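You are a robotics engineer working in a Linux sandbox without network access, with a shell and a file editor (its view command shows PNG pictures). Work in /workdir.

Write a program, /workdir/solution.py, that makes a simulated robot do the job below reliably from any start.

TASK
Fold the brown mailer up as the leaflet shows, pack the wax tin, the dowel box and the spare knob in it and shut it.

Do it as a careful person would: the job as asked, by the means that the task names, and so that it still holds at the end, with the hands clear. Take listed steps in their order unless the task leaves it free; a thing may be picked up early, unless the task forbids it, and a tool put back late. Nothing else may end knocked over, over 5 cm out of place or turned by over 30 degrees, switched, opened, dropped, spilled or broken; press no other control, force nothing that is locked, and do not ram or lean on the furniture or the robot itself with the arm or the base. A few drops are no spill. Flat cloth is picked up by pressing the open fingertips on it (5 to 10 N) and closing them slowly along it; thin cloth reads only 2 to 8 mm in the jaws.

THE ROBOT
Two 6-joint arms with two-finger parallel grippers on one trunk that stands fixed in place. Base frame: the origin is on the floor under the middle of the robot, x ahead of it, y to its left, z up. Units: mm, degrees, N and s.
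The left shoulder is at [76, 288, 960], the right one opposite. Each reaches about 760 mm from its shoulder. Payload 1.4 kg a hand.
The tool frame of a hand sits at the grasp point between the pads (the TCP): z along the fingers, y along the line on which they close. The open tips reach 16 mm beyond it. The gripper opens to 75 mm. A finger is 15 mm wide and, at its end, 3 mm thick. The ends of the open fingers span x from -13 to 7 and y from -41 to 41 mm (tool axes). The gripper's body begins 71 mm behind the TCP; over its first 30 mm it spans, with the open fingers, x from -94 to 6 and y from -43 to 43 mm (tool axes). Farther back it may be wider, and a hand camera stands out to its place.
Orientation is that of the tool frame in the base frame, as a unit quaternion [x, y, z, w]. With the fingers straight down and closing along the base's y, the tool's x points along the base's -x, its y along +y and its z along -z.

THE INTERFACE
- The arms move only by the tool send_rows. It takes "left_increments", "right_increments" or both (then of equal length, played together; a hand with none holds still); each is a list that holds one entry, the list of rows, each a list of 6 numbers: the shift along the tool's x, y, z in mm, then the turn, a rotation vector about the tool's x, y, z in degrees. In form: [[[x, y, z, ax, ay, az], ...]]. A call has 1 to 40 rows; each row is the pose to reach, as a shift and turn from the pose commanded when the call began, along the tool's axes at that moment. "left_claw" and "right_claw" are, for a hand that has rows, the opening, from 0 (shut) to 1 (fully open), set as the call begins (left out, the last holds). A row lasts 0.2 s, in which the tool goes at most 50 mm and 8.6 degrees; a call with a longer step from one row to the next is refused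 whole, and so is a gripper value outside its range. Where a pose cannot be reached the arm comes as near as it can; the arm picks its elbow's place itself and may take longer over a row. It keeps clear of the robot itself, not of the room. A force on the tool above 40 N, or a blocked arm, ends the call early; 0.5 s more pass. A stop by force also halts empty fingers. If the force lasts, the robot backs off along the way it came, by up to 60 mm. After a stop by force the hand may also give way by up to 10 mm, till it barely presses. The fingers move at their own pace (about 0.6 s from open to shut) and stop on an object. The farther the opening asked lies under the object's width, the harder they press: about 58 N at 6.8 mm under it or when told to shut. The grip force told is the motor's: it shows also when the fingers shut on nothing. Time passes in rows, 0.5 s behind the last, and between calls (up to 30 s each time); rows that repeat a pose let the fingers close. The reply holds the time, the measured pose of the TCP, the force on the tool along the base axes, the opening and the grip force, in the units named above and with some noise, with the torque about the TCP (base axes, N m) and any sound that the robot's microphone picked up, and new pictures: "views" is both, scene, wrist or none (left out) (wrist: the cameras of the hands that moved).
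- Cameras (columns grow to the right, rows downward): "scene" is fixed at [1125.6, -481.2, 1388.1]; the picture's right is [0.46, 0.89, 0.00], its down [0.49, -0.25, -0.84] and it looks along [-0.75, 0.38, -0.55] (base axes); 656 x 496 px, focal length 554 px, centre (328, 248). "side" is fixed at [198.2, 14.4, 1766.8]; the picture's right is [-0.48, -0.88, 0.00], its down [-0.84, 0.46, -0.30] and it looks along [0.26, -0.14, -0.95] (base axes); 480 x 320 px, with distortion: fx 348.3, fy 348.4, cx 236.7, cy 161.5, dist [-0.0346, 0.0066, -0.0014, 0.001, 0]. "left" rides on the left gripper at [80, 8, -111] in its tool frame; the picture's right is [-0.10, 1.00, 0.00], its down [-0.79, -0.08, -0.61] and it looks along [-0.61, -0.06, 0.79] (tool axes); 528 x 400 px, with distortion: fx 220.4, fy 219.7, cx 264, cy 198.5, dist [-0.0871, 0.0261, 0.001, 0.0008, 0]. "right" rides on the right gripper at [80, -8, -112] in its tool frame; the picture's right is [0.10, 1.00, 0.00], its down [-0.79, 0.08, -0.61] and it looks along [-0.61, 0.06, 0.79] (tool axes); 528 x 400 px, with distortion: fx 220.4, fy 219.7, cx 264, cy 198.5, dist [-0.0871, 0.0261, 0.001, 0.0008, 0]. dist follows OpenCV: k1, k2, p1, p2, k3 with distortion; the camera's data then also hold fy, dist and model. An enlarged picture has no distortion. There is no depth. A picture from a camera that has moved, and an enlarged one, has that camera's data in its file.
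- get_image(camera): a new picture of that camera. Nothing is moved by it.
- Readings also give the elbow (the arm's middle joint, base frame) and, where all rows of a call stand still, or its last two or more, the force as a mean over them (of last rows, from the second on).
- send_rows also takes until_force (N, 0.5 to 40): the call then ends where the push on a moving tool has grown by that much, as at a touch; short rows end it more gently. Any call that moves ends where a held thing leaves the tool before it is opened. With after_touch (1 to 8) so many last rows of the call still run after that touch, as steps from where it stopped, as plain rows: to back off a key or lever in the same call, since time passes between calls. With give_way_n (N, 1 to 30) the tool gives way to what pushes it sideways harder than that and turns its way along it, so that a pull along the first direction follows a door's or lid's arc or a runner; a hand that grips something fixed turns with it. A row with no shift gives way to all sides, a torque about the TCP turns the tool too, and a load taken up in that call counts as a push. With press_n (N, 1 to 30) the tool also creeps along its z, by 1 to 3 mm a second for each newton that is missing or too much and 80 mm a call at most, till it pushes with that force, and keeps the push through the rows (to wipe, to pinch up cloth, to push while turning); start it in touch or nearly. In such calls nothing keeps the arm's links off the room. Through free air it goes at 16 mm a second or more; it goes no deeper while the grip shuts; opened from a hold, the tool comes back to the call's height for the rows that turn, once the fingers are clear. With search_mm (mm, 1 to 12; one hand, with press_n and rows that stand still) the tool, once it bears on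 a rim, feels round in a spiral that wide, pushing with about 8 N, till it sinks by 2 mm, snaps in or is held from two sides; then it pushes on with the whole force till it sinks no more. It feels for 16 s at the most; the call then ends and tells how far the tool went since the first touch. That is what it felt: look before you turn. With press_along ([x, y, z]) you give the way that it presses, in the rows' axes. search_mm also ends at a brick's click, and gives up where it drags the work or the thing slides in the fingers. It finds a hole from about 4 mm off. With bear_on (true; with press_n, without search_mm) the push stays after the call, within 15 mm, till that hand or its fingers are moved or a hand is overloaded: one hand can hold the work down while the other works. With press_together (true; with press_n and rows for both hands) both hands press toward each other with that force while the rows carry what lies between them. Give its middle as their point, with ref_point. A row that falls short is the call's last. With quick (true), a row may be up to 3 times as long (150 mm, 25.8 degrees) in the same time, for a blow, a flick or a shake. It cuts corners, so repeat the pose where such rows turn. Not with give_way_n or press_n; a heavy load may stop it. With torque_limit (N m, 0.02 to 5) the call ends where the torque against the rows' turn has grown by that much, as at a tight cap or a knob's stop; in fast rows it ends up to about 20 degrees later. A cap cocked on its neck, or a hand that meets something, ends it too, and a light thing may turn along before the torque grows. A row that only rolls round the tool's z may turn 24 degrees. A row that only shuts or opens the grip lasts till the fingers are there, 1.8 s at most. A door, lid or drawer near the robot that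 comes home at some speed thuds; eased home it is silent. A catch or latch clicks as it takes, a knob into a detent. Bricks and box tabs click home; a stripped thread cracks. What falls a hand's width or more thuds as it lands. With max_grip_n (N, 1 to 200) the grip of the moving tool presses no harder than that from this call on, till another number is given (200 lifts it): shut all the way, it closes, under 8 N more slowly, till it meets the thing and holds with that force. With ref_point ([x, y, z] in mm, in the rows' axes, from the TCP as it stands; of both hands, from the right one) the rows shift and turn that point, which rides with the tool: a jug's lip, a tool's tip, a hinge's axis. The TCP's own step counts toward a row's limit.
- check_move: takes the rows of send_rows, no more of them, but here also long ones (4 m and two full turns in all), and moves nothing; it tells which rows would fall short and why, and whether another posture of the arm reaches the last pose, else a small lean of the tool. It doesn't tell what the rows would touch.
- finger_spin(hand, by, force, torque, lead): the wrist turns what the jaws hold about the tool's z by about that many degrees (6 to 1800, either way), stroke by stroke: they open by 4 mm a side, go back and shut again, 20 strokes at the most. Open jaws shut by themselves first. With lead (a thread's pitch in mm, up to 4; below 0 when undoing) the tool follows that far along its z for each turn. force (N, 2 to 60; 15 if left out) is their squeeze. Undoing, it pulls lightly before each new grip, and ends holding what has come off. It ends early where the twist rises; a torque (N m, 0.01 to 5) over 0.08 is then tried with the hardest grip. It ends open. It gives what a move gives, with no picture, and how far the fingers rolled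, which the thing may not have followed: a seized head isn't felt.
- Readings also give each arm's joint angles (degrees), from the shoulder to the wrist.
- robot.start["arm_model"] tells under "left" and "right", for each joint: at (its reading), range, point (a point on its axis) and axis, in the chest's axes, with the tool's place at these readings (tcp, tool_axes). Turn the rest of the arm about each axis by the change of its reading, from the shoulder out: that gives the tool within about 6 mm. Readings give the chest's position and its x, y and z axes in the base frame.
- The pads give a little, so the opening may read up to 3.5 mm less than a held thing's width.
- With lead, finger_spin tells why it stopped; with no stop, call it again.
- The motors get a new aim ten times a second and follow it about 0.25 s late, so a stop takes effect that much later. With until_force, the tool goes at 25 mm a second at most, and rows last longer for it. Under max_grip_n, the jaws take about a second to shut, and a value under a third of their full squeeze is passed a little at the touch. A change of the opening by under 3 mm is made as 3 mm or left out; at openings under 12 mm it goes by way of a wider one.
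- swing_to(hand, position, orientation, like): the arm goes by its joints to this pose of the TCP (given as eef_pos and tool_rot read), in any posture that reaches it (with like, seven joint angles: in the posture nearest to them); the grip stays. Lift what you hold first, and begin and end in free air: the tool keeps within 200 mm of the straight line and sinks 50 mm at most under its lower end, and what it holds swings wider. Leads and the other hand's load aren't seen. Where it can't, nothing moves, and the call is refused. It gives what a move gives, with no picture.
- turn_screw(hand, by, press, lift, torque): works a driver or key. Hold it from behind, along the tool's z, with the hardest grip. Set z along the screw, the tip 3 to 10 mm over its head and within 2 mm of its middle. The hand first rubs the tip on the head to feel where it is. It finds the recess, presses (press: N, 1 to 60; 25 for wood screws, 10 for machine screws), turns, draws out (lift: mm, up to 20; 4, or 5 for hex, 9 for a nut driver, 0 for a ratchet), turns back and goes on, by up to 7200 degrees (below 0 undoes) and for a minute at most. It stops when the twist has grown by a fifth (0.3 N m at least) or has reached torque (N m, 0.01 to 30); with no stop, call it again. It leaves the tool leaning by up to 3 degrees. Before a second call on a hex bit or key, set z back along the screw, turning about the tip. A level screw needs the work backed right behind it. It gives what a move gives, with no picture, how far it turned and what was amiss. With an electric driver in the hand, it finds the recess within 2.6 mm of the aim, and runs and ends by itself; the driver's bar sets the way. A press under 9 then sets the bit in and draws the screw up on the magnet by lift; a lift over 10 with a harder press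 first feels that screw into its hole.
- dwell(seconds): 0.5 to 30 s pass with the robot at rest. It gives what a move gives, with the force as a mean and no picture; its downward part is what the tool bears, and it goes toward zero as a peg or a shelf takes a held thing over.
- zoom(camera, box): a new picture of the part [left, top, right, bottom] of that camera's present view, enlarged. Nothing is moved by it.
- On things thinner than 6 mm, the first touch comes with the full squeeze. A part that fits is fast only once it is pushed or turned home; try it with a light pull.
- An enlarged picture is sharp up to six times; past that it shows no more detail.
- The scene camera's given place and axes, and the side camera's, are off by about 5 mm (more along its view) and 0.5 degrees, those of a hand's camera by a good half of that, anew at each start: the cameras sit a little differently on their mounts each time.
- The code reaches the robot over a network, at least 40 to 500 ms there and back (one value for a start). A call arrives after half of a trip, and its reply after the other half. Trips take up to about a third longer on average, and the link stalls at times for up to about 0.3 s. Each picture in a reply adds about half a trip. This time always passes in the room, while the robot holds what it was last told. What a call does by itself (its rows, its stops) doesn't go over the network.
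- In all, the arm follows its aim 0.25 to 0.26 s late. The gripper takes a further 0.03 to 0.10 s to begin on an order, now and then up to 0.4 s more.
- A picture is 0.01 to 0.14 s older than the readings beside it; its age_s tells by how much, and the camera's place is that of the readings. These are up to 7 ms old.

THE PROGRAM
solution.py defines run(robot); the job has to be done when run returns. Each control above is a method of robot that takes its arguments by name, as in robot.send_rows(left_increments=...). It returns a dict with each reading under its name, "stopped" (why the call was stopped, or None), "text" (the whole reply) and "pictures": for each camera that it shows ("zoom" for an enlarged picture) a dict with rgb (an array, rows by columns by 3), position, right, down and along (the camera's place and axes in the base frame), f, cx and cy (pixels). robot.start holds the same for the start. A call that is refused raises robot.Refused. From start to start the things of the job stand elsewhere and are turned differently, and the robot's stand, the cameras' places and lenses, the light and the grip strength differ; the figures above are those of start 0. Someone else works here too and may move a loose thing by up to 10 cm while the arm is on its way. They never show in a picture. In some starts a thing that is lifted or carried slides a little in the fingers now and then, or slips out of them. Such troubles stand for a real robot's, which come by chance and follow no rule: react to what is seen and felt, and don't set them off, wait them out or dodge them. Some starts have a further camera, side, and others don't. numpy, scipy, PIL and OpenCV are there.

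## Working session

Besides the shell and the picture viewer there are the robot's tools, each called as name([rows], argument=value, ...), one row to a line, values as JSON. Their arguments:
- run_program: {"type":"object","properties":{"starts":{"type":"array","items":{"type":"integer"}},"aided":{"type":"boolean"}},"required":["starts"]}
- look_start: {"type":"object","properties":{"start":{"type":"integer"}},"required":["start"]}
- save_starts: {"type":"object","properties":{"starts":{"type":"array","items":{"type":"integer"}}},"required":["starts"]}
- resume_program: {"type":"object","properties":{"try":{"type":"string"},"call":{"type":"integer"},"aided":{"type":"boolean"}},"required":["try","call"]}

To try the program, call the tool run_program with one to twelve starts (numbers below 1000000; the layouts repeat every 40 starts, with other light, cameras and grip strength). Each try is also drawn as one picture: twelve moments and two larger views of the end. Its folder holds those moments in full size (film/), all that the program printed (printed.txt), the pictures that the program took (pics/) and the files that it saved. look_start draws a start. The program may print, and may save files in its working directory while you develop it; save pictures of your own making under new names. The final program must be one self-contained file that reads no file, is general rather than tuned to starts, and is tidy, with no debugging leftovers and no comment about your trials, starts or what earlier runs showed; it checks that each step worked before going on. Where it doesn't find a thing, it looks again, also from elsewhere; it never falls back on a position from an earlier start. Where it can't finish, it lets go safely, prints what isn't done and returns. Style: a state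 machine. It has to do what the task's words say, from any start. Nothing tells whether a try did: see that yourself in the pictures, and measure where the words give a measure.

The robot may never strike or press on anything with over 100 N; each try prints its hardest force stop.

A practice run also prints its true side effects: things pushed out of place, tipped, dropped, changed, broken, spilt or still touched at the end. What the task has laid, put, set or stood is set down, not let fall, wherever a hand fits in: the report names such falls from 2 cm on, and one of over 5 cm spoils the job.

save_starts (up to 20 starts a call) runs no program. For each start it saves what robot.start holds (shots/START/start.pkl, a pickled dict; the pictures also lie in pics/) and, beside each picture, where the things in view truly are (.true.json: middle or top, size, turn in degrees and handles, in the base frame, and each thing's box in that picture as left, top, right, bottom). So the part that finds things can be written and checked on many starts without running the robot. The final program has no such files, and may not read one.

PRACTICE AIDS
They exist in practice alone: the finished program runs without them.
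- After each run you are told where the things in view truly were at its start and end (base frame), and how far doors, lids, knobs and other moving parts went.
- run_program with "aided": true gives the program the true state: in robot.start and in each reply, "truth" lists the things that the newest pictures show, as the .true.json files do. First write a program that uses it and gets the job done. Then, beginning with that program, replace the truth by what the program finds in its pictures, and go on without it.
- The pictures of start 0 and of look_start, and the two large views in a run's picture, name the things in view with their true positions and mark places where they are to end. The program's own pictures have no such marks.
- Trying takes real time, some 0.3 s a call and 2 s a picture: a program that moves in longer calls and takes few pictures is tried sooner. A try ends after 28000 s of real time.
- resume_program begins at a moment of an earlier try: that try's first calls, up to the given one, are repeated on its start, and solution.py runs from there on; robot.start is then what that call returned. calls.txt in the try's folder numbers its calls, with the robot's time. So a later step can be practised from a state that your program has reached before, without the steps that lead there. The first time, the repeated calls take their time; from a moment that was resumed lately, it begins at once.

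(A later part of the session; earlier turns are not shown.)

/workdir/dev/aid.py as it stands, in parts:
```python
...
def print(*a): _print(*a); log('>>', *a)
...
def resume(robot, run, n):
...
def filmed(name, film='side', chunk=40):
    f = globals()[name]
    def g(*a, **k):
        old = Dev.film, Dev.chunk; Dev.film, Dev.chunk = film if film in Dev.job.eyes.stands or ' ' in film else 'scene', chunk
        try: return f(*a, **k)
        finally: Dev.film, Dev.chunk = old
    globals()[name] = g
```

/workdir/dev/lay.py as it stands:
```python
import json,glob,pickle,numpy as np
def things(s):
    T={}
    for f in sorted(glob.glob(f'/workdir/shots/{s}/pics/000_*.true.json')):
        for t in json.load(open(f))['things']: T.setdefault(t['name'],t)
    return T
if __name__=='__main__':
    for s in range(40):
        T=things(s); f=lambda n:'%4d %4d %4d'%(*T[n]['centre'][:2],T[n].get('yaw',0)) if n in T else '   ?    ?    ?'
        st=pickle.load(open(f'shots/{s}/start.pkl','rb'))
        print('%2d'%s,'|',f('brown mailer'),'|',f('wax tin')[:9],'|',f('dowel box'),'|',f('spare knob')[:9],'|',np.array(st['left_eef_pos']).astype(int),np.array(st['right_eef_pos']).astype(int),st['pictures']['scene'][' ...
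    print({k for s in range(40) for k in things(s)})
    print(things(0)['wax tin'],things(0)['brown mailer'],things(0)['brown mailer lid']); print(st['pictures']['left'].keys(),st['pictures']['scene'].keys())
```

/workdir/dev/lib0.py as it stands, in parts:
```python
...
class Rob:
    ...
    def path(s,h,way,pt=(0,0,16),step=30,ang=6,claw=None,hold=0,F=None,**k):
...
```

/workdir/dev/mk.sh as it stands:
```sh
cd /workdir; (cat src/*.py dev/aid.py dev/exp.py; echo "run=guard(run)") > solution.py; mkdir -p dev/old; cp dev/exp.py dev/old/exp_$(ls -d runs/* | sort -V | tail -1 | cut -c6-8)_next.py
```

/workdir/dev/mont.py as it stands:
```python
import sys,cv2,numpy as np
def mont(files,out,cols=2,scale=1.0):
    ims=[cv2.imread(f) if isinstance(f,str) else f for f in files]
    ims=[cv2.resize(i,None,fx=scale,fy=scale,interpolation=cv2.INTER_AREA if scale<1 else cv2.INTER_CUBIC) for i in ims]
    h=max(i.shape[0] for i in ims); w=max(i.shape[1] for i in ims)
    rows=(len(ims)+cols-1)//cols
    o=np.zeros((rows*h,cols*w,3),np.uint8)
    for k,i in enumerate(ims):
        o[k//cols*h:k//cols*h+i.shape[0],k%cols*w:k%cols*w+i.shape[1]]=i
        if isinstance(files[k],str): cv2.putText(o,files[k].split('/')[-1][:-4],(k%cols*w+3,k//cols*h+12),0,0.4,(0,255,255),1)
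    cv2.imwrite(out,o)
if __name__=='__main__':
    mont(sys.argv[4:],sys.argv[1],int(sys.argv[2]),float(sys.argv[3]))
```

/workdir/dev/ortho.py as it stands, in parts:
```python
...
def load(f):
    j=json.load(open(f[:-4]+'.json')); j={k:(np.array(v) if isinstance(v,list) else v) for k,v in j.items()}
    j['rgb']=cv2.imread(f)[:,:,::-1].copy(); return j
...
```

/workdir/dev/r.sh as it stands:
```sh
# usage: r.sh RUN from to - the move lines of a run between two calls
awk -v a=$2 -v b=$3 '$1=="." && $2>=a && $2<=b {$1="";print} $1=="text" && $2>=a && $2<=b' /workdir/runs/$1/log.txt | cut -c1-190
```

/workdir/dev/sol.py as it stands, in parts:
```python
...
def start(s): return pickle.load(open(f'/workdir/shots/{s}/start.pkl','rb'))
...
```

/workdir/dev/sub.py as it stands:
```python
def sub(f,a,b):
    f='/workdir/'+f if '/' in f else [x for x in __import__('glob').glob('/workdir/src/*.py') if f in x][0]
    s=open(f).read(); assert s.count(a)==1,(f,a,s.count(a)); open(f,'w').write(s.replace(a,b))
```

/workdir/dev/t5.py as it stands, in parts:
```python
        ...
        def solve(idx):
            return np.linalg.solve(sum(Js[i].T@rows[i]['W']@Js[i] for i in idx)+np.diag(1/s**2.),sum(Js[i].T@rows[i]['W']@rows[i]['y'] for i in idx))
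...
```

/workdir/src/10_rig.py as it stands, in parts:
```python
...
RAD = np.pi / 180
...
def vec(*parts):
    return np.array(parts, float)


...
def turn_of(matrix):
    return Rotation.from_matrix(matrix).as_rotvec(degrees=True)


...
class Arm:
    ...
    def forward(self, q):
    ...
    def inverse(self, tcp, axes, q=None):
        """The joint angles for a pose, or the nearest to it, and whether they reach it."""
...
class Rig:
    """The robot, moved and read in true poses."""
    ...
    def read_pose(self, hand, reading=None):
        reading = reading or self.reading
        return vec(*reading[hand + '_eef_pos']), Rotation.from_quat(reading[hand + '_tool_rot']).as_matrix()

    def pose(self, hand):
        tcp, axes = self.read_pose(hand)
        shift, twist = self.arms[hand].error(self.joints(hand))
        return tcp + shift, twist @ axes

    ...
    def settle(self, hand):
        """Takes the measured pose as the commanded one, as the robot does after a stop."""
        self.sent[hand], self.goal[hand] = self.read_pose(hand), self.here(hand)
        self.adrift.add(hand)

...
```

View /workdir/runs/068_start22/film.png

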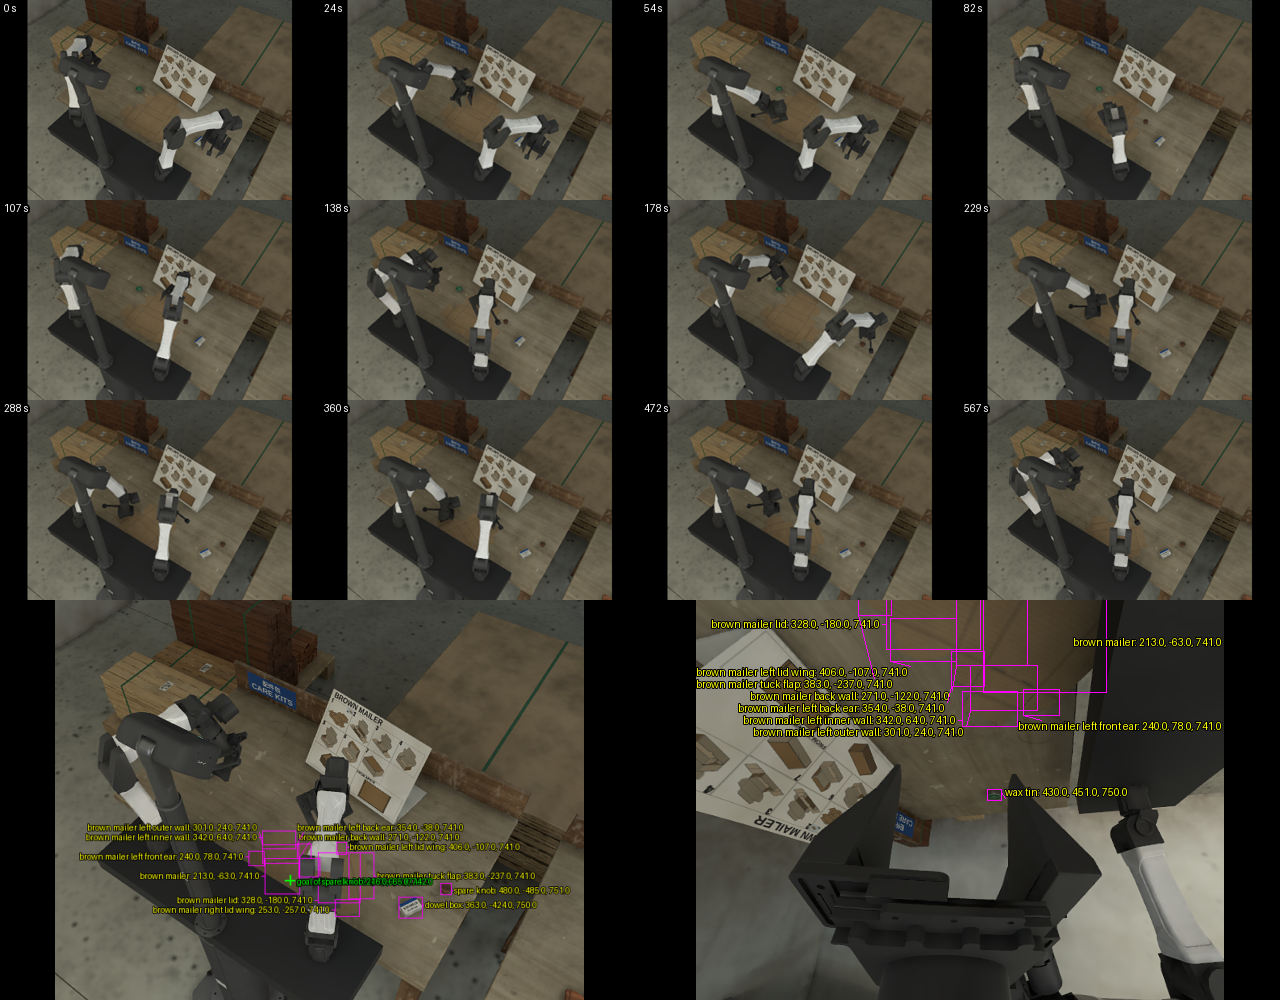

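```bash
cd /workdir/dev; cat sol.py; cat hull.py | head -40; cat > m1.py <<'EOF'
from sol import *
import pickle, sys
np.set_printoptions(precision=1, suppress=True, linewidth=200)
def loadall(p):
    out=[]
    with open(p,'rb') as f:
        while True:
            try: out.append(pickle.load(f))
            except EOFError: return out
if __name__=='__main__':
    run=sys.argv[1]; a,b=map(int,sys.argv[2:4])
    for n,tag,h,q,read,sent,ff,rows,force,adrift in loadall(f'../runs/{run}/moves.pkl'):
        if a<=n<=b: print(n,tag,h,'q',q/RAD,'tcp',read[0],'z',read[1][:,2].round(2)*100,'x',read[1][:,0].round(2)*100,'d',read[0]-sent[0],turn_of(read[1]@sent[1].T),ff,force,adrift)
EOF
python m1.py 068_start22 128 150; grep -n "^131 \|^130 \|^132 " ../runs/068_start22/calls.txt | cut -c1-600
```

```text
# loads src/*.py into this module, plus drawing helpers
import glob,sys,os,pickle,json,time
os.environ['OMP_NUM_THREADS']=os.environ['OPENBLAS_NUM_THREADS']='1'
sys.path.insert(0,'/workdir/dev')
for _f in sorted(glob.glob('/workdir/src/*.py')): exec(compile(open(_f).read(),_f,'exec'))
from mont import mont
from lay import things
np.set_printoptions(precision=1,suppress=True,linewidth=220)
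def picture_of(s):
    l=s.light+4.5; r,y=s.red+.09,s.yellow+.2; g=l-(r-y)/3
    return np.clip(np.exp(np.dstack([g-y,g,g+r]))*1.3,0,255).astype(np.uint8)
def draw(m,s,crop=True,size=400,reach=2.5):
    im=picture_of(s); e=m.edges(s,m.frames()); P=s.project(m.points()); H,W=im.shape[:2]
    lo,hi=(np.clip(P.min(0)-15,0,(W-50,H-50)).astype(int),np.clip(P.max(0)+15,50,(W,H)).astype(int)) if crop else (np.zeros(2,int),np.array([W,H]))
    k=min(size/(hi[0]-lo[0]),size*.8/(hi[1]-lo[1])); im=cv2.resize(im[lo[1]:hi[1],lo[0]:hi[0]],None,fx=k,fy=k,interpolation=cv2.INTER_CUBIC)
    if len(e.owners):
        o,c,h=trace(s,e,reach)
        for p,ci,hi_,b in zip((e.pixels+.5-lo)*k-.5,c,h,e.bare): cv2.circle(im,tuple((p*8).round().astype(int)),8,(255,80,0) if hi_ else ((0,255,0) if b else (255,255,0)) if ci>.4 else (0,0,255) if b else (255,0,255),-1,cv2.LINE_AA,3)
    return im
def start(s): return pickle.load(open(f'/workdir/shots/{s}/start.pkl','rb'))
NAMES={FRONT:'front wall',BACK:'back wall',LID:'lid',TUCK:'tuck flap'}
for _n,_s in (('right',1),('left',-1)):
    for _k,_v in ((FRONT_EAR,'front ear'),(BACK_EAR,'back ear'),(WING,'lid wing'),(OUTER,'outer wall'),(TOP,'wall top'),(INNER,'inner wall')): NAMES[_k,_s]=_n+' '+_v
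SH={k:''.join(w[0] for w in v.split()) if ' ' in v else v for k,v in NAMES.items()}
def true_mailer(T):
    m=Mailer(); t=T['brown mailer']; m.box=Place(*t['centre'][:2],t['yaw'])
    for k,n in NAMES.items():
        if n in T: m[k]=T[n]['now']
    return m
def diff(m,t,tol=3):
    d=m.state[:3]-t.state[:3]; d[2]=wrap(d[2])
    return '%s '%d+' '.join('%s%.0f%+.0f'%(SH[k],t[k],m[k]-t[k]) for k in NAMES if abs(m[k]-t[k])>tol)
from sol import *
def hull(width):
    P=[]
    for sg in (1,-1):
        secs=[(16,-6,2.3),(0,-20,4.5),(-15,-33,6.8),(-29,-45,12),(-42,-62,17),(-52,-92,20),(-62,-94,22)]
        for z,x0,t in secs:
            P+=[(x,sg*min(43,width/2+y),z) for x in np.linspace(x0,6,6) for y in (0,t)]
    P+=[(x,y,z) for x in np.linspace(-94,6,6) for y in np.linspace(-43,43,7) for z in (-62,-75,-88,-101)]
    P+=[(-44+29*cos(a),29*sin(a),z) for a in range(0,360,45) for z in (-120,-150,-190)]
    P+=[(x,0,-122) for x in range(0,80,15)]+[(x,y,z) for x in (72,104) for y in (-20,20) for z in (-136,-102)]
    return np.array(P,float)
def pts(aim,width): return aim.at+(hull(width)-aim.point)@aim.axes.T
class R0:
    start=start(3)
def rig0(): return Rig(R0())
128 drag.press_down left q [ 43.   27.2 113.2  42.4  90.1 -13. ] tcp [278.  110.9 806.3] z [  -3.    4. -100.] x [-56.  83.   5.] d [-1.2  1.4  1.6] [-0.1  0.2 -0.1] [0. 0. 0.] [-0.8  1.8  1.9] False
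129 drag.press_down left q [ 43.   34.7 114.7  33.3  90.1 -12.8] tcp [280.5 108.  759. ] z [  -4.    3. -100.] x [-56.  83.   5.] d [-4.   6.7  4.5] [1.6 1.5 0. ] [ 0.  0. 10.] [-1.8  1.3 11.4] False
130 drag.press_down right q [25.9 76.3 22.2 53.  87.4 -3.1] tcp [600.7 -31.5 813.3] z [ 41.  25. -88.] x [-76. -43. -48.] d [4.5 3.9 4.2] [ 0.3 -1.1  0.4] [0. 0. 0.] [-1.9 -1.6  0.3] False
131 drag.press_down right q [25.9 72.3 28.6 48.5 87.2 -3.1] tcp [604.6 -29.3 824. ] z [ 44.  27. -86.] x [-75. -42. -51.] d [0. 0. 0.] [0. 0. 0.] [0. 0. 0.] [0.  1.3 0.7] True
132 release.grip left q [ 43.   34.6 114.2  36.3  90.8 -12.8] tcp [276.2 115.  763.5] z [  -5.    7. -100.] x [-56.  82.   9.] d [-4.1  6.3  4.1] [ 1.8  1.2 -0.1] [0. 0. 0.] [ 0.4 -0.3  0.5] False
133 release.shift left q [ 42.9  24.2 108.3  52.5  90.8 -13.1] tcp [277.9 114.7 843.9] z [  -5.    7. -100.] x [-56.  83.   9.] d [-3.   4.8  3.9] [ 1.8  1.2 -0.2] [0. 0. 0.] [ 0.5 -0.5 -0.9] False
134 release.grip right q [26.  72.8 28.9 48.5 87.9 -3.1] tcp [603.  -31.  817.1] z [ 43.  25. -87.] x [-75. -43. -50.] d [-1.3 -0.7 -2.1] [-0.6  0.4 -0.2] [0. 0. 0.] [1.6 0.  0.2] True
135 release.shift right q [25.9 61.5 33.8 54.5 87.9 -3.1] tcp [584.1 -41.5 893.6] z [ 44.  25. -86.] x [-75. -42. -50.] d [-0.1  0.7 -0.4] [-0.3  0.1 -0.2] [0. 0. 0.] [ 0.8  0.6 -0.1] True
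136 <lambda>.swing_apart left q [ 17.3  -7.5  95.9  75.6  73.1 -41.8] tcp [ 305.6  202.4 1047.3] z [ 17. -36. -92.] x [-44.  81. -39.] d [ 3.6 -1.8  6.8] [1.9 1.2 0.4] [0. 0. 0.] [ 0.1 -0.4  0.9] False
136 <lambda>.swing_apart right q [ 28.4 -12.2 100.4  62.7  74.3 -28.9] tcp [ 303.3 -140.4 1057.1] z [ 28.  46. -84.] x [-40. -74. -54.] d [1.7 2.  3.6] [-0.2  0.1 -0.7] [0. 0. 0.] [0.7 0.2 0.7] True
137 <lambda>.swing_apart left q [ 17.5  -7.6  95.8  75.8  73.1 -41.9] tcp [ 305.1  201.9 1047.8] z [ 16. -36. -92.] x [-44.  81. -39.] d [ 3.1 -2.3  7.3] [1.9 1.3 0.2] [0. 0. 0.] [-0.5 -0.3 -0.7] False
137 <lambda>.swing_apart right q [ 28.4 -12.5 101.   62.5  74.2 -29.1] tcp [ 302.2 -140.7 1055.8] z [ 28.  46. -84.] x [-39. -74. -54.] d [0.6 1.7 2.3] [-0.2  0.1 -0.2] [0. 0. 0.] [1.3 0.5 0.8] True
139 look.swing_apart left q [ 17.5  -7.6  95.8  75.8  73.1 -41.9] tcp [ 305.1  201.9 1047.8] z [ 16. -36. -92.] x [-44.  81. -39.] d [ 3.1 -2.3  7.3] [1.9 1.3 0.2] [0. 0. 0.] [-0.1  0.3  0. ] False
139 look.swing_apart right q [ 28.2 -12.9 101.9  62.1  74.1 -29.3] tcp [ 301.7 -142.5 1053.2] z [ 28.  46. -84.] x [-39. -75. -54.] d [ 0.1 -0.1 -0.3] [-0.3  0.1 -0.3] [0. 0. 0.] [-0.6  0.3  1.6] False
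140 look.swing_apart left q [ 17.5  -7.6  95.8  75.8  73.1 -41.9] tcp [ 305.1  201.9 1047.8] z [ 16. -36. -92.] x [-44.  81. -39.] d [ 3.1 -2.3  7.3] [1.9 1.3 0.2] [0. 0. 0.] [-0.2  0.5 -0.4] False
140 look.swing_apart right q [ 28.2 -12.9 101.9  62.1  74.1 -29.3] tcp [ 301.6 -142.6 1053.2] z [ 28.  46. -84.] x [-39. -75. -54.] d [ 0.  -0.2 -0.3] [-0.3  0.1 -0.3] [0. 0. 0.] [0.  0.9 0.6] False
145 drag.press_down left q [ 43.3  28.1 111.8  45.2  90.5 -12.6] tcp [274.1 113.6 808.6] z [  -6.    7. -100.] x [-56.  82.   9.] d [-3.6  5.2  3.9] [ 1.6  1.6 -0. ] [0. 0. 0.] [-1.7  0.8  1.1] False
146 drag.press_down left q [ 43.3  34.8 114.4  33.8  90.3 -12.5] tcp [279.4 107.1 759.4] z [  -4.    4. -100.] x [-56.  83.   5.] d [-3.6  6.9  4.9] [2.  1.6 0. ] [ 0.  0. 10.] [-0.8 -0.2  1.2] False
147 drag.press_down right q [25.8 74.1 26.6 50.9 87.3 -3.1] tcp [599.1 -33.4 813.2] z [ 41.  25. -88.] x [-77. -43. -48.] d [3.6 1.2 4.1] [ 0.4 -1.   0.1] [0. 0. 0.] [-2.4  0.   0. ] False
148 drag.press_down right q [25.7 75.5 33.5 50.  87.2 -2.8] tcp [572.6 -46.1 763.1] z [ 30.  20. -93.] x [-82. -45. -36.] d [-3.7 -1.6 14. ] [-0.   1.2 -0. ] [ 0.  0. 10.] [-5.5 -1.9 19.7] False
149 drag.move left q [ 18.3  41.9 101.6  39.5  90.6 -37.8] tcp [394.6 219.1 757.5] z [  -5.    2. -100.] x [-56.  83.   5.] d [-3.2  6.3  5.7] [ 1.6  1.2 -0.3] [ 0.  0. 10.] [-1.8  0.2  0.7] False
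149 drag.move right q [ 26.5  26.5 129.2  -4.   89.3  -3. ] tcp [ 390.2 -135.7  765.4] z [ 42.  22. -88.] x [-76. -44. -47.] d [23.7  8.  10.5] [ 1.3 -5.9  0.1] [ 0.  0. 10.] [ 0.7 -0.4 16. ] False
150 drag.move left q [ 18.1  35.9  98.8  50.1  91.7 -37.8] tcp [389.7 225.8 808.7] z [  -7.    5. -100.] x [-56.  83.   8.] d [-2.6  6.1  5.8] [ 1.3  1.4 -0.2] [0. 0. 0.] [-0.6 -0.3 -0.8] False
150 drag.move right q [ 26.2  18.8 127.1   7.   87.9  -2.9] tcp [ 383.9 -136.7  806.6] z [ 39.  23. -89.] x [-77. -44. -46.] d [-0.9 -2.7 -2. ] [-0.5 -0.1  0.2] [0. 0. 0.] [ 0.2  0.5 -2. ] False
130:130 233.9 s send_rows
131:131 235.3 s send_rows
132:132 236.8 s send_rows
```

```bash
cd /workdir/dev; cat > m2.py <<'EOF'
from m1 import *
np.set_printoptions(precision=2, suppress=True, linewidth=200)
for s in (3,6,12,22):
    run=f'068_start{s}'; st=pickle.load(open(f'../runs/{run}/start.pkl','rb'))
    class R: start=st
    rig=Rig(R()); M=loadall(f'../runs/{run}/moves.pkl')
    if s==3: print(rig.arms['left'].limits.T/RAD)
    for hand in HANDS:
        arm=rig.arms[hand]; D=[]; prev=None
        for n,tag,h,q,read,sent,ff,rows,force,adrift in M:
            if h!=hand: continue
            if s==22 and n>130: break
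            qs=[arm.inverse(r[0],r[1],q)[0] for r in rows]
            if prev is not None and len(rows)<6: qs=[prev]+qs
            prev=qs[-1]
            if adrift or np.abs(ff).max()>0 or not tag.endswith(('swing','swing_apart','park')): continue
            qm=arm.inverse(*read,q)[0]
            mv=np.zeros(6)
            for a,b in zip(qs,qs[1:]): mv=np.clip(mv+(b-a)/RAD,-.5,.5)
            if np.abs(mv).max()<.01: continue
            tcp,axes,J,piv=arm.forward(q); w=tcp+axes@vec(-30,0,-110); load=(J[3:].T*np.cross(w-piv,-Z)).sum(1)/100
            D.append((n,(qm-qs[-1])/RAD,mv*2,load,q/RAD,read[0]-sent[0],J))
        E=np.array([d[1] for d in D]); V=np.array([d[2] for d in D]); L=np.array([d[3] for d in D]); P=np.array([d[5] for d in D])
        print(s,hand,len(D),'pos mean',P.mean(0),'sd',P.std(0),'max',abs(P).max(0)); res=[]
        for k in range(6):
            A=np.c_[np.ones(len(D)),V[:,k],L[:,k]]; c=np.linalg.solve(A.T@A+.05*np.eye(3),A.T@E[:,k]); res.append(E[:,k]-A@c)
            print('   j',k,'mean %.2f sd %.2f'%(E[:,k].mean(),E[:,k].std()),'const,dir,load',c,'res %.2f'%res[-1].std())
        Rr=np.array([d[6][:3]@r*RAD for d,r in zip(D,np.array(res).T)]); print('   residual pos',Rr.std(0))
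EOF
python m2.py
```

```text
[[-148.  -88.    2.  -88.    2. -118.]
 [ 173.  118.  175.   88.  178.  118.]]
3 left 27 pos mean [ 0.52 -0.37 -1.22] sd [1.46 0.86 1.53] max [5.62 1.94 4.97]
   j 0 mean 0.02 sd 0.24 const,dir,load [ 0.01 -0.08  0.  ] res 0.22
   j 1 mean -0.20 sd 0.86 const,dir,load [-0.74  0.04  0.22] res 0.84
   j 2 mean 0.50 sd 0.89 const,dir,load [-1.78 -0.28  0.8 ] res 0.80
   j 3 mean -0.64 sd 0.82 const,dir,load [ 0.27 -0.3  -2.02] res 0.74
   j 4 mean 0.08 sd 0.26 const,dir,load [ 0.04 -0.03  0.34] res 0.25
   j 5 mean 0.21 sd 0.33 const,dir,load [ 0.22 -0.16 -0.22] res 0.29
   residual pos [1.75 0.73 2.19]
3 right 21 pos mean [ 0.01 -0.09 -0.28] sd [0.58 0.6  0.52] max [1.29 1.25 1.14]
   j 0 mean 0.03 sd 0.09 const,dir,load [ 0.02 -0.01  0.  ] res 0.09
   j 1 mean -0.00 sd 0.19 const,dir,load [ 0.24 -0.03 -0.09] res 0.17
   j 2 mean 0.05 sd 0.21 const,dir,load [-0.08  0.03  0.06] res 0.21
   j 3 mean -0.04 sd 0.20 const,dir,load [ 0.01 -0.09 -0.06] res 0.18
   j 4 mean 0.12 sd 0.26 const,dir,load [ 0.01 -0.23  0.24] res 0.11
   j 5 mean -0.02 sd 0.30 const,dir,load [-0.07 -0.26  0.04] res 0.17
   residual pos [0.54 0.47 0.61]
6 left 29 pos mean [-0.11 -0.35 -0.63] sd [3.52 1.18 2.28] max [11.48  3.9   6.95]
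   j 0 mean 0.23 sd 0.56 const,dir,load [ 0.2  -0.12  0.  ] res 0.55
   j 1 mean -0.63 sd 2.08 const,dir,load [-1.42  0.15  0.33] res 2.05
   j 2 mean 0.81 sd 1.91 const,dir,load [-3.53 -0.24  1.59] res 1.82
   j 3 mean -0.92 sd 1.76 const,dir,load [ 0.83 -0.31 -4.64] res 1.58
   j 4 mean 0.40 sd 0.66 const,dir,load [ 0.43 -0.17 -1.48] res 0.64
   j 5 mean 0.51 sd 1.16 const,dir,load [ 0.51 -0.44  0.41] res 1.08
   residual pos [4.06 1.43 3.61]
6 right 23 pos mean [-0.36 -0.2  -0.34] sd [0.94 0.91 1.23] max [2.1  1.79 2.96]
   j 0 mean -0.01 sd 0.17 const,dir,load [-0.03 -0.06  0.  ] res 0.16
   j 1 mean -0.18 sd 0.25 const,dir,load [ 0.11 -0.03 -0.1 ] res 0.23
   j 2 mean 0.28 sd 0.46 const,dir,load [-0.27 -0.03  0.21] res 0.44
   j 3 mean -0.14 sd 0.54 const,dir,load [-0.15 -0.44  0.62] res 0.42
   j 4 mean 0.06 sd 0.21 const,dir,load [-0.   -0.12  0.19] res 0.17
   j 5 mean -0.02 sd 0.39 const,dir,load [-0.05 -0.22  0.11] res 0.33
   residual pos [1.17 1.   1.32]
12 left 33 pos mean [-0.3   0.71 -1.27] sd [1.36 1.37 1.8 ] max [3.64 3.25 5.12]
   j 0 mean -0.11 sd 0.34 const,dir,load [-0.12 -0.03  0.  ] res 0.34
   j 1 mean -0.08 sd 0.34 const,dir,load [-0.15 -0.09  0.02] res 0.34
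   j 2 mean 0.36 sd 0.52 const,dir,load [-0.31 -0.07  0.24] res 0.51
   j 3 mean -0.22 sd 0.43 const,dir,load [-0.09 -0.1  -0.3 ] res 0.42
   j 4 mean 0.05 sd 0.23 const,dir,load [-0.06 -0.14  0.28] res 0.18
   j 5 mean -0.15 sd 0.42 const,dir,load [-0.16 -0.14 -0.17] res 0.39
   residual pos [1.31 1.27 1.81]
12 right 32 pos mean [-0.33  0.16  0.05] sd [1.57 1.26 1.54] max [3.17 2.56 3.73]
   j 0 mean 0.03 sd 0.30 const,dir,load [ 0.01 -0.06  0.  ] res 0.30
   j 1 mean -0.11 sd 0.36 const,dir,load [ 0.02 -0.05 -0.05] res 0.35
   j 2 mean 0.13 sd 0.55 const,dir,load [ 1.16 -0.13 -0.44] res 0.54
   j 3 mean -0.05 sd 0.46 const,dir,load [-0.15 -0.14  0.67] res 0.43
   j 4 mean 0.05 sd 0.26 const,dir,load [ 0.   -0.19  0.06] res 0.18
   j 5 mean 0.06 sd 0.37 const,dir,load [ 0.03 -0.22 -0.84] res 0.30
   residual pos [1.51 1.3  1.52]
22 left 5 pos mean [-0.7  -0.49 -0.18] sd [0.57 1.1  0.88] max [1.43 2.52 1.41]
   j 0 mean 0.05 sd 0.19 const,dir,load [0.03 0.11 0.  ] res 0.16
   j 1 mean -0.15 sd 0.18 const,dir,load [-0.1  -0.02 -0.02] res 0.17
   j 2 mean 0.26 sd 0.19 const,dir,load [-0.23 -0.18  0.16] res 0.11
   j 3 mean -0.12 sd 0.16 const,dir,load [-0.07 -0.02 -0.2 ] res 0.15
   j 4 mean 0.02 sd 0.24 const,dir,load [ 0.03 -0.13 -0.52] res 0.20
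   j 5 mean -0.00 sd 0.28 const,dir,load [ 0.02 -0.05  0.04] res 0.28
   residual pos [0.42 0.77 0.98]
22 right 6 pos mean [ 0.02 -0.31 -0.27] sd [1.06 0.66 1.11] max [2.11 1.33 1.56]
   j 0 mean -0.09 sd 0.06 const,dir,load [-0.09 -0.04  0.  ] res 0.04
   j 1 mean 0.05 sd 0.25 const,dir,load [-0.32 -0.23  0.14] res 0.05
   j 2 mean -0.04 sd 0.21 const,dir,load [-0.03 -0.09 -0.02] res 0.19
   j 3 mean -0.01 sd 0.20 const,dir,load [ 0.06 -0.14 -0.13] res 0.15
   j 4 mean -0.04 sd 0.13 const,dir,load [-0.06 -0.09  0.11] res 0.11
   j 5 mean -0.09 sd 0.21 const,dir,load [-0.1  -0.03  0.03] res 0.21
   residual pos [1.19 0.63 0.7 ]
```

```bash
cd /workdir; sh dev/r.sh 068_start3 262 276;  sh dev/r.sh 068_start6 279 293; sh dev/r.sh 068_start12 230 244
```

```text
 262 fold_back.go l w2 e[1 0 0] F[-1 0 12]
 263 fold_back.go r w0 e[-1 -1 -1] F[ 0 1 -1]
 265 fold_back.go l w1 e[-9 -2 -7] F[0 1 1]
 266 fold_back.insist l w1 e[ 1 -2 -4] F[-1 -2 2]
 267 fold_back.go l w1 e[ 3 -2 0] F[1 0 1]
 268 fold_back.insist l w1 e[ 2 -2 -2] F[ 0 -1 2]
 269 fold_back.go l w1 e[ 2 -1 0] F[-2 -1 6]
 270 fold_back.insist l w1 e[ 1 -1 -1] F[-2 0 4]
 271 fold_back.go l w1 e[ 2 -1 1] F[-2 -1 4]
 272 fold_back.insist l w1 e[ 1 -1 -1] F[-2 0 5]
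 274 fold_back.go l w2 e[ 2 -2 1] F[0 1 0]
 275 carry.go l w2 e[14 -2 1] F[2 0 6]
 276 raise_back.let_go l w50 e[ 2 -1 -2] F[0 0 0]
 279 fold_back.go l w2 e[1 0 0] F[ 0 1 10]
 280 fold_back.go r w0 e[-1 -1 -2] F[0 1 0]
 282 fold_back.go l w2 e[-7 -2 -5] F[-1 -2 4]
 283 fold_back.insist l w2 e[ 0 -1 -2] F[-1 1 2]
 284 fold_back.go l w2 e[ 4 -2 1] F[ 0 -1 1]
 285 fold_back.insist l w2 e[ 1 -3 -1] F[ 0 -2 1]
 286 fold_back.go l w2 e[ 0 -1 0] F[-2 0 4]
 287 fold_back.insist l w2 e[ 0 -1 -1] F[-2 1 5]
 288 fold_back.go l w2 e[1 0 1] F[-1 1 4]
 289 fold_back.insist l w2 e[0 0 1] F[-2 0 6]
 291 fold_back.go l w2 e[ 1 -1 1] F[-1 1 1]
 292 carry.go l w2 e[ 5 -2 1] F[ 2 -1 4]
 293 raise_back.let_go l w50 e[ 1 1 -1] F[0 0 0]
 230 fold_back.go l w2 e[0 1 0] F[-1 -3 13]
 231 fold_back.go r w0 e[ 0 0 -4] F[0 0 0]
 233 fold_back.go l w2 e[-5 0 -6] F[0 0 3]
 234 fold_back.insist l w2 e[ 1 0 -4] F[0 1 2]
 235 fold_back.go l w2 e[ 3 0 -1] F[ 0 -2 1]
 236 fold_back.insist l w2 e[ 3 0 -2] F[-1 0 1]
 237 fold_back.go l w2 e[1 1 0] F[-2 0 4]
 238 fold_back.insist l w2 e[ 1 1 -2] F[-2 0 6]
 239 fold_back.go l w2 e[2 1 0] F[-2 1 5]
 240 fold_back.insist l w2 e[ 2 1 -1] F[-2 0 5]
 242 fold_back.go l w2 e[2 0 2] F[-2 2 2]
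 243 carry.go l w2 e[ 6 -1 1] F[1 1 8]
 244 raise_back.let_go l w50 e[ 1 0 -1] F[0 0 0]
```

```bash
cd /workdir
python - <<'EOF'
import sys; sys.path.insert(0,'dev')
from sub import sub
sub('10_','''                self.sent.update({hand: self.read_pose(hand) for hand in hands})
                self.adrift.update(hands)
''','''                self.sent.update({hand: self.read_pose(hand) for hand in HANDS})
                self.adrift.update(HANDS)
''')
sub('10_','''                for hand in hands:
                    self.settle(hand)
                raise''','''                for hand in HANDS:
                    self.settle(hand)
                raise''')
sub('10_','''        self.pivots = np''','''        self.limits[2, 0] = 30 * RAD  # a straighter elbow spoils the reading of force
        self.pivots = np''')
EOF
cat > dev/exp.py <<'EOF'
def run(robot):
    for n in ('hold_side', 'roll_side'): filmed(n, 'scene side', 2)
    job = resume(robot, '068_start3', 355); job.tries['roll the right side wall in'] = 2
    job.run()
EOF
sh dev/mk.sh; cat dev/mont.py
```

```text
import sys,cv2,numpy as np
def mont(files,out,cols=2,scale=1.0):
    ims=[cv2.imread(f) if isinstance(f,str) else f for f in files]
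    ims=[cv2.resize(i,None,fx=scale,fy=scale,interpolation=cv2.INTER_AREA if scale<1 else cv2.INTER_CUBIC) for i in ims]
    h=max(i.shape[0] for i in ims); w=max(i.shape[1] for i in ims)
    rows=(len(ims)+cols-1)//cols
    o=np.zeros((rows*h,cols*w,3),np.uint8)
    for k,i in enumerate(ims):
        o[k//cols*h:k//cols*h+i.shape[0],k%cols*w:k%cols*w+i.shape[1]]=i
        if isinstance(files[k],str): cv2.putText(o,files[k].split('/')[-1][:-4],(k%cols*w+3,k//cols*h+12),0,0.4,(0,255,255),1)
    cv2.imwrite(out,o)
if __name__=='__main__':
    mont(sys.argv[4:],sys.argv[1],int(sys.argv[2]),float(sys.argv[3]))
```

resume_program(try="068_start3", call=355, aided=true)

```text
start 3: the program ran to its end; ended at 896 s after 108 calls; force stops 0; side effects: none; picture: runs/069_start3/film.png
truly, at the start (base frame, mm): brown mailer middle [489.0, -19.0, 741.0], turned -82.0 degrees; wax tin middle [566.0, 342.0, 750.0], turned -134.0 degrees; brown mailer inside top [493.0, -18.0, 742.0], turned -82.0 degrees; dowel box middle [570.0, -324.0, 750.0], turned -114.0 degrees; spare knob middle [504.0, -441.0, 751.0], turned 94.0 degrees; brown mailer left front ear middle [392.0, 86.0, 741.0], turned to -0.0 degrees (shut 90.0, open 0.0); brown mailer left outer wall middle [472.0, 103.0, 741.0], turned to 0.0 degrees (shut 90.0, open 0.0); brown mailer left wall top middle [468.0, 132.0, 741.0], turned to 0.0 degrees (shut 90.0, open 0.0); brown mailer front wall middle [408.0, -31.0, 741.0], turned to 0.0 degrees (shut 90.0, open 0.0); brown mailer right front ear middle [426.0, -147.0, 741.0], turned to -0.0 degrees (shut 90.0, open 0.0); brown mailer left inner wall middle [463.0, 161.0, 741.0], turned to 0.0 degrees (shut 90.0, open 0.0); brown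 mailer right wall top middle [511.0, -169.0, 741.0], turned to 0.0 degrees (shut 90.0, open 0.0); brown mailer right inner wall middle [515.0, -198.0, 741.0], turned to 0.0 degrees (shut 90.0, open 0.0); brown mailer right outer wall middle [507.0, -140.0, 741.0], turned to 0.0 degrees (shut 90.0, open 0.0); brown mailer left back ear middle [553.0, 110.0, 741.0], turned to 0.0 degrees (shut 90.0, open 0.0); brown mailer back wall middle [572.0, -7.0, 741.0], turned to -0.0 degrees (shut 90.0, open 0.0)
truly, at the end (base frame, mm): brown mailer middle [408.0, 3.0, 741.0], turned -90.0 degrees; wax tin middle [430.0, 442.0, 750.0], turned -134.0 degrees; brown mailer inside top [412.0, 3.0, 742.0], turned -90.0 degrees; dowel box middle [393.0, -487.0, 750.0], turned -135.0 degrees; spare knob middle [503.0, -442.0, 751.0], turned 94.0 degrees; brown mailer right lid wing middle [481.0, -104.0, 851.0], turned to -0.4 degrees (shut 90.0, open 0.0); brown mailer right inner wall middle [408.0, -102.0, 799.0], turned to 71.9 degrees (shut 90.0, open 0.0); brown mailer left lid wing middle [481.0, 111.0, 850.0], turned to -1.1 degrees (shut 90.0, open 0.0); brown mailer tuck flap middle [493.0, 3.0, 926.0], turned to 0.1 degrees (shut 90.0, open 0.0); brown mailer right wall top middle [408.0, -126.0, 786.0], turned to 32.2 degrees (shut 90.0, open 0.0); brown mailer right front ear middle [376.0, -90.0, 767.0], turned to 89.5 degrees (shut 90.0, open 0.0); brown mailer left front ear middle [376.0, 96.0, 767.0], turned to 90.8 degrees (shut 90.0, open 0.0); brown mailer right outer wall middle [408.0, -109.0, 762.0], turned to 51.7 degrees (shut 90.0, open 0.0); brown mailer left inner wall middle [408.0, 183.0, 755.0], turned to 0.1 degrees (shut 90.0, open 0.0); brown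 mailer lid middle [481.0, 3.0, 849.0], turned to -0.2 degrees (shut 90.0, open 0.0); brown mailer left wall top middle [408.0, 155.0, 750.0], turned to 0.2 degrees (shut 90.0, open 0.0)
truly, parts that move: brown mailer left front ear turns from 90 (shut) to 0 (open) degrees: -0 at the start, -15.1 to 156.6 on the way, 90.8 at the end; brown mailer left outer wall turns from 90 (shut) to 0 (open) degrees: 0 at the start, -0.8 to 22.5 on the way, 9.6 at the end; brown mailer left wall top turns from 90 (shut) to 0 (open) degrees: 0 at the start, -0.1 to 0.2 on the way, 0.2 at the end; brown mailer front wall turns from 90 (shut) to 0 (open) degrees: 0 at the start, -25.6 to 148 on the way, 88.6 at the end; brown mailer right front ear turns from 90 (shut) to 0 (open) degrees: -0 at the start, -15.1 to 156.7 on the way, 89.5 at the end; brown mailer left inner wall turns from 90 (shut) to 0 (open) degrees: 0 at the start, 0 to 0.1 on the way, 0.1 at the end; brown mailer right wall top turns from 90 (shut) to 0 (open) degrees: 0 at the start, -0.4 to 61.4 on the way, 32.2 at the end; brown mailer right inner wall turns from 90 (shut) to 0 (open) degrees: 0 at the start, 0 to 128.2 on the way, 71.9 at the end
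Not done: could not roll the right side wall in; the mailer is not packed and shut.
```

```bash
cd /workdir; sh dev/r.sh 069_start3 355 470; ls runs/069_start3/*.jpg | wc -l
```

```text
 359 l w44 [-93 9 64] F[-1 1 0] 418,1,-90 fw=89 bw=74 rfe=93 rbe=90 lfe=93 lbe=91
 362 hold_side.go l w44 e[ 2 -1 -1] F[-1 1 0] 418,1,-90
 365 hold_side.grip l w2 e[ 1 0 -2] F[1 0 0] 418,-2,-89 lbe=89
 368 l w2 [-93 15 21] F[-3 0 12] 419,-2,-89 bw=76
 371 l w2 [-93 16 16] F[-9 2 28] 419,-2,-89 fw=92 low=2
 374 hold_side.go l w2 e[3 1 5] F[-8 2 29] 419,-2,-89
 377 hold_side.go l w20 e[ 2 1 -3] F[0 0 0] 418,-4,-88 fw=89
 380 hold_side.grip l w1 e[ 2 0 -3] F[1 0 0] 418,-2,-88 lfe=88
 383 hold_side.go l w1 e[-2 0 -4] F[2 0 3] 416,-1,-88
 386 l w1 [-99 3 12] F[ 2 -1 2] 415,1,-89 low=11
 389 roll_side.go l w1 e[-2 2 -4] F[ 1 -1 4] 414,8,-88 lbe=87 low=22
 393 r w0 [229 -15 70] F[0 0 1] 414,8,-88
 396 r w0 [202 -15 46] F[ 1 -1 -1] 414,8,-88
 399 roll_side.go r w0 e[-1 0 -1] F[ 1 -1 -1] 414,8,-88
 402 r w0 [144 -15 43] F[ 1 -1 -1] l w1 [-99 2 12] F[0 1 3] 413,3,-89 row=14 rwt=7 riw=7 low=12
 405 roll_side.move l w1 e[-3 1 -4] F[-1 1 4] r w0 e[-1 -1 -1] F[-1 0 0] 412,2,-90 row=46 rwt=4 riw=4 lfe=91 lbe=91 low=10
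 408 r w0 [127 -15 45] F[ 1 0 -1] 410,3,-91 row=53
 411 r w0 [119 -14 50] F[ 2 0 -2] 410,3,-91 row=64 rwt=2 riw=1
 414 roll_side.go r w0 e[-1 -2 -2] F[ 2 0 -1] 410,3,-91 row=70
 417 roll_side.go r w30 e[-1 -2 -3] F[-1 -1 0] 410,3,-91 row=84
 420 r w30 [ 91 -15 73] F[-1 -3 0] 410,4,-91 row=91 rwt=6 riw=4
 423 r w30 [ 81 -15 67] F[-3 -4 2] 410,6,-91 rfe=99 rbe=95 rwt=46 riw=10 lfe=93
 426 roll_side.go r w30 e[ 3 -2 4] F[ -6 -10 14] 413,11,-90 rfe=118 rbe=99 rwt=61 riw=27 lbe=93
 429 r w30 [62 -6 49] F[1 1 3] 413,11,-90 rfe=93 rbe=92 rwt=47 riw=78
 432 roll_side.go r w30 e[ 9 11 7] F[-2 1 5] 413,10,-90 rbe=89 rwt=37 riw=104
 435 roll_side.go r w6 e[10 8 6] F[0 3 5] 413,10,-89 rfe=90 rwt=51 riw=128
 438 roll_side.go r w7 e[6 7 5] F[ 0 1 15] 413,9,-89 rwt=56 riw=121
 441 roll_side.go r w7 e[5 7 4] F[ 1 1 14] 413,9,-89 rwt=59 riw=119
 444 roll_side.go r w7 e[3 6 1] F[ 2 2 10] 411,8,-89 fw=90
 447 roll_side.go r w25 e[-1 2 -1] F[0 1 0] 409,3,-89 rwt=54 riw=115 lfe=90 lbe=90
 450 r w25 [ 89 -38 49] F[1 1 0] 409,3,-90 row=88 rwt=40 riw=98
 453 roll_side.back_off r w25 e[0 0 0] F[ 2 0 -1] 408,3,-90 rbe=88 row=62 rwt=33 riw=75
 454 sides.let_go l w40 e[ 1 0 -2] F[-1 0 -1]
 455 sides.let_go l w40 e[ 1 -2 -2] F[ 1 -1 -1]
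64
```

```bash
cd /workdir/runs/069_start3; python ../../dev/mont.py /tmp/a.png 3 0.75 f362_side.jpg f368_side.jpg f374_side.jpg f362_scene.jpg f368_scene.jpg f374_scene.jpg f383_side.jpg f423_side.jpg f426_side.jpg; python - <<'EOF'
import pickle
EOF
```

```text
[ WARN:0@0.045] global loadsave.cpp:275 findDecoder imread_('f362_scene.jpg'): can't open/read file: check file path/integrity
[ WARN:0@0.045] global loadsave.cpp:275 findDecoder imread_('f368_scene.jpg'): can't open/read file: check file path/integrity
[ WARN:0@0.045] global loadsave.cpp:275 findDecoder imread_('f374_scene.jpg'): can't open/read file: check file path/integrity
Traceback (most recent call last):
  File "/workdir/runs/069_start3/../../dev/mont.py", line 13, in <module>
    mont(sys.argv[4:],sys.argv[1],int(sys.argv[2]),float(sys.argv[3]))
    ~~~~^^^^^^^^^^^^^^^^^^^^^^^^^^^^^^^^^^^^^^^^^^^^^^^^^^^^^^^^^^^^^^
  File "/workdir/runs/069_start3/../../dev/mont.py", line 4, in mont
    ims=[cv2.resize(i,None,fx=scale,fy=scale,interpolation=cv2.INTER_AREA if scale<1 else cv2.INTER_CUBIC) for i in ims]
         ~~~~~~~~~~^^^^^^^^^^^^^^^^^^^^^^^^^^^^^^^^^^^^^^^^^^^^^^^^^^^^^^^^^^^^^^^^^^^^^^^^^^^^^^^^^^^^^^^
cv2.error: OpenCV(4.12.0) /io/opencv/modules/imgproc/src/resize.cpp:4208: error: (-215:Assertion failed) !ssize.empty() in function 'resize'
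```

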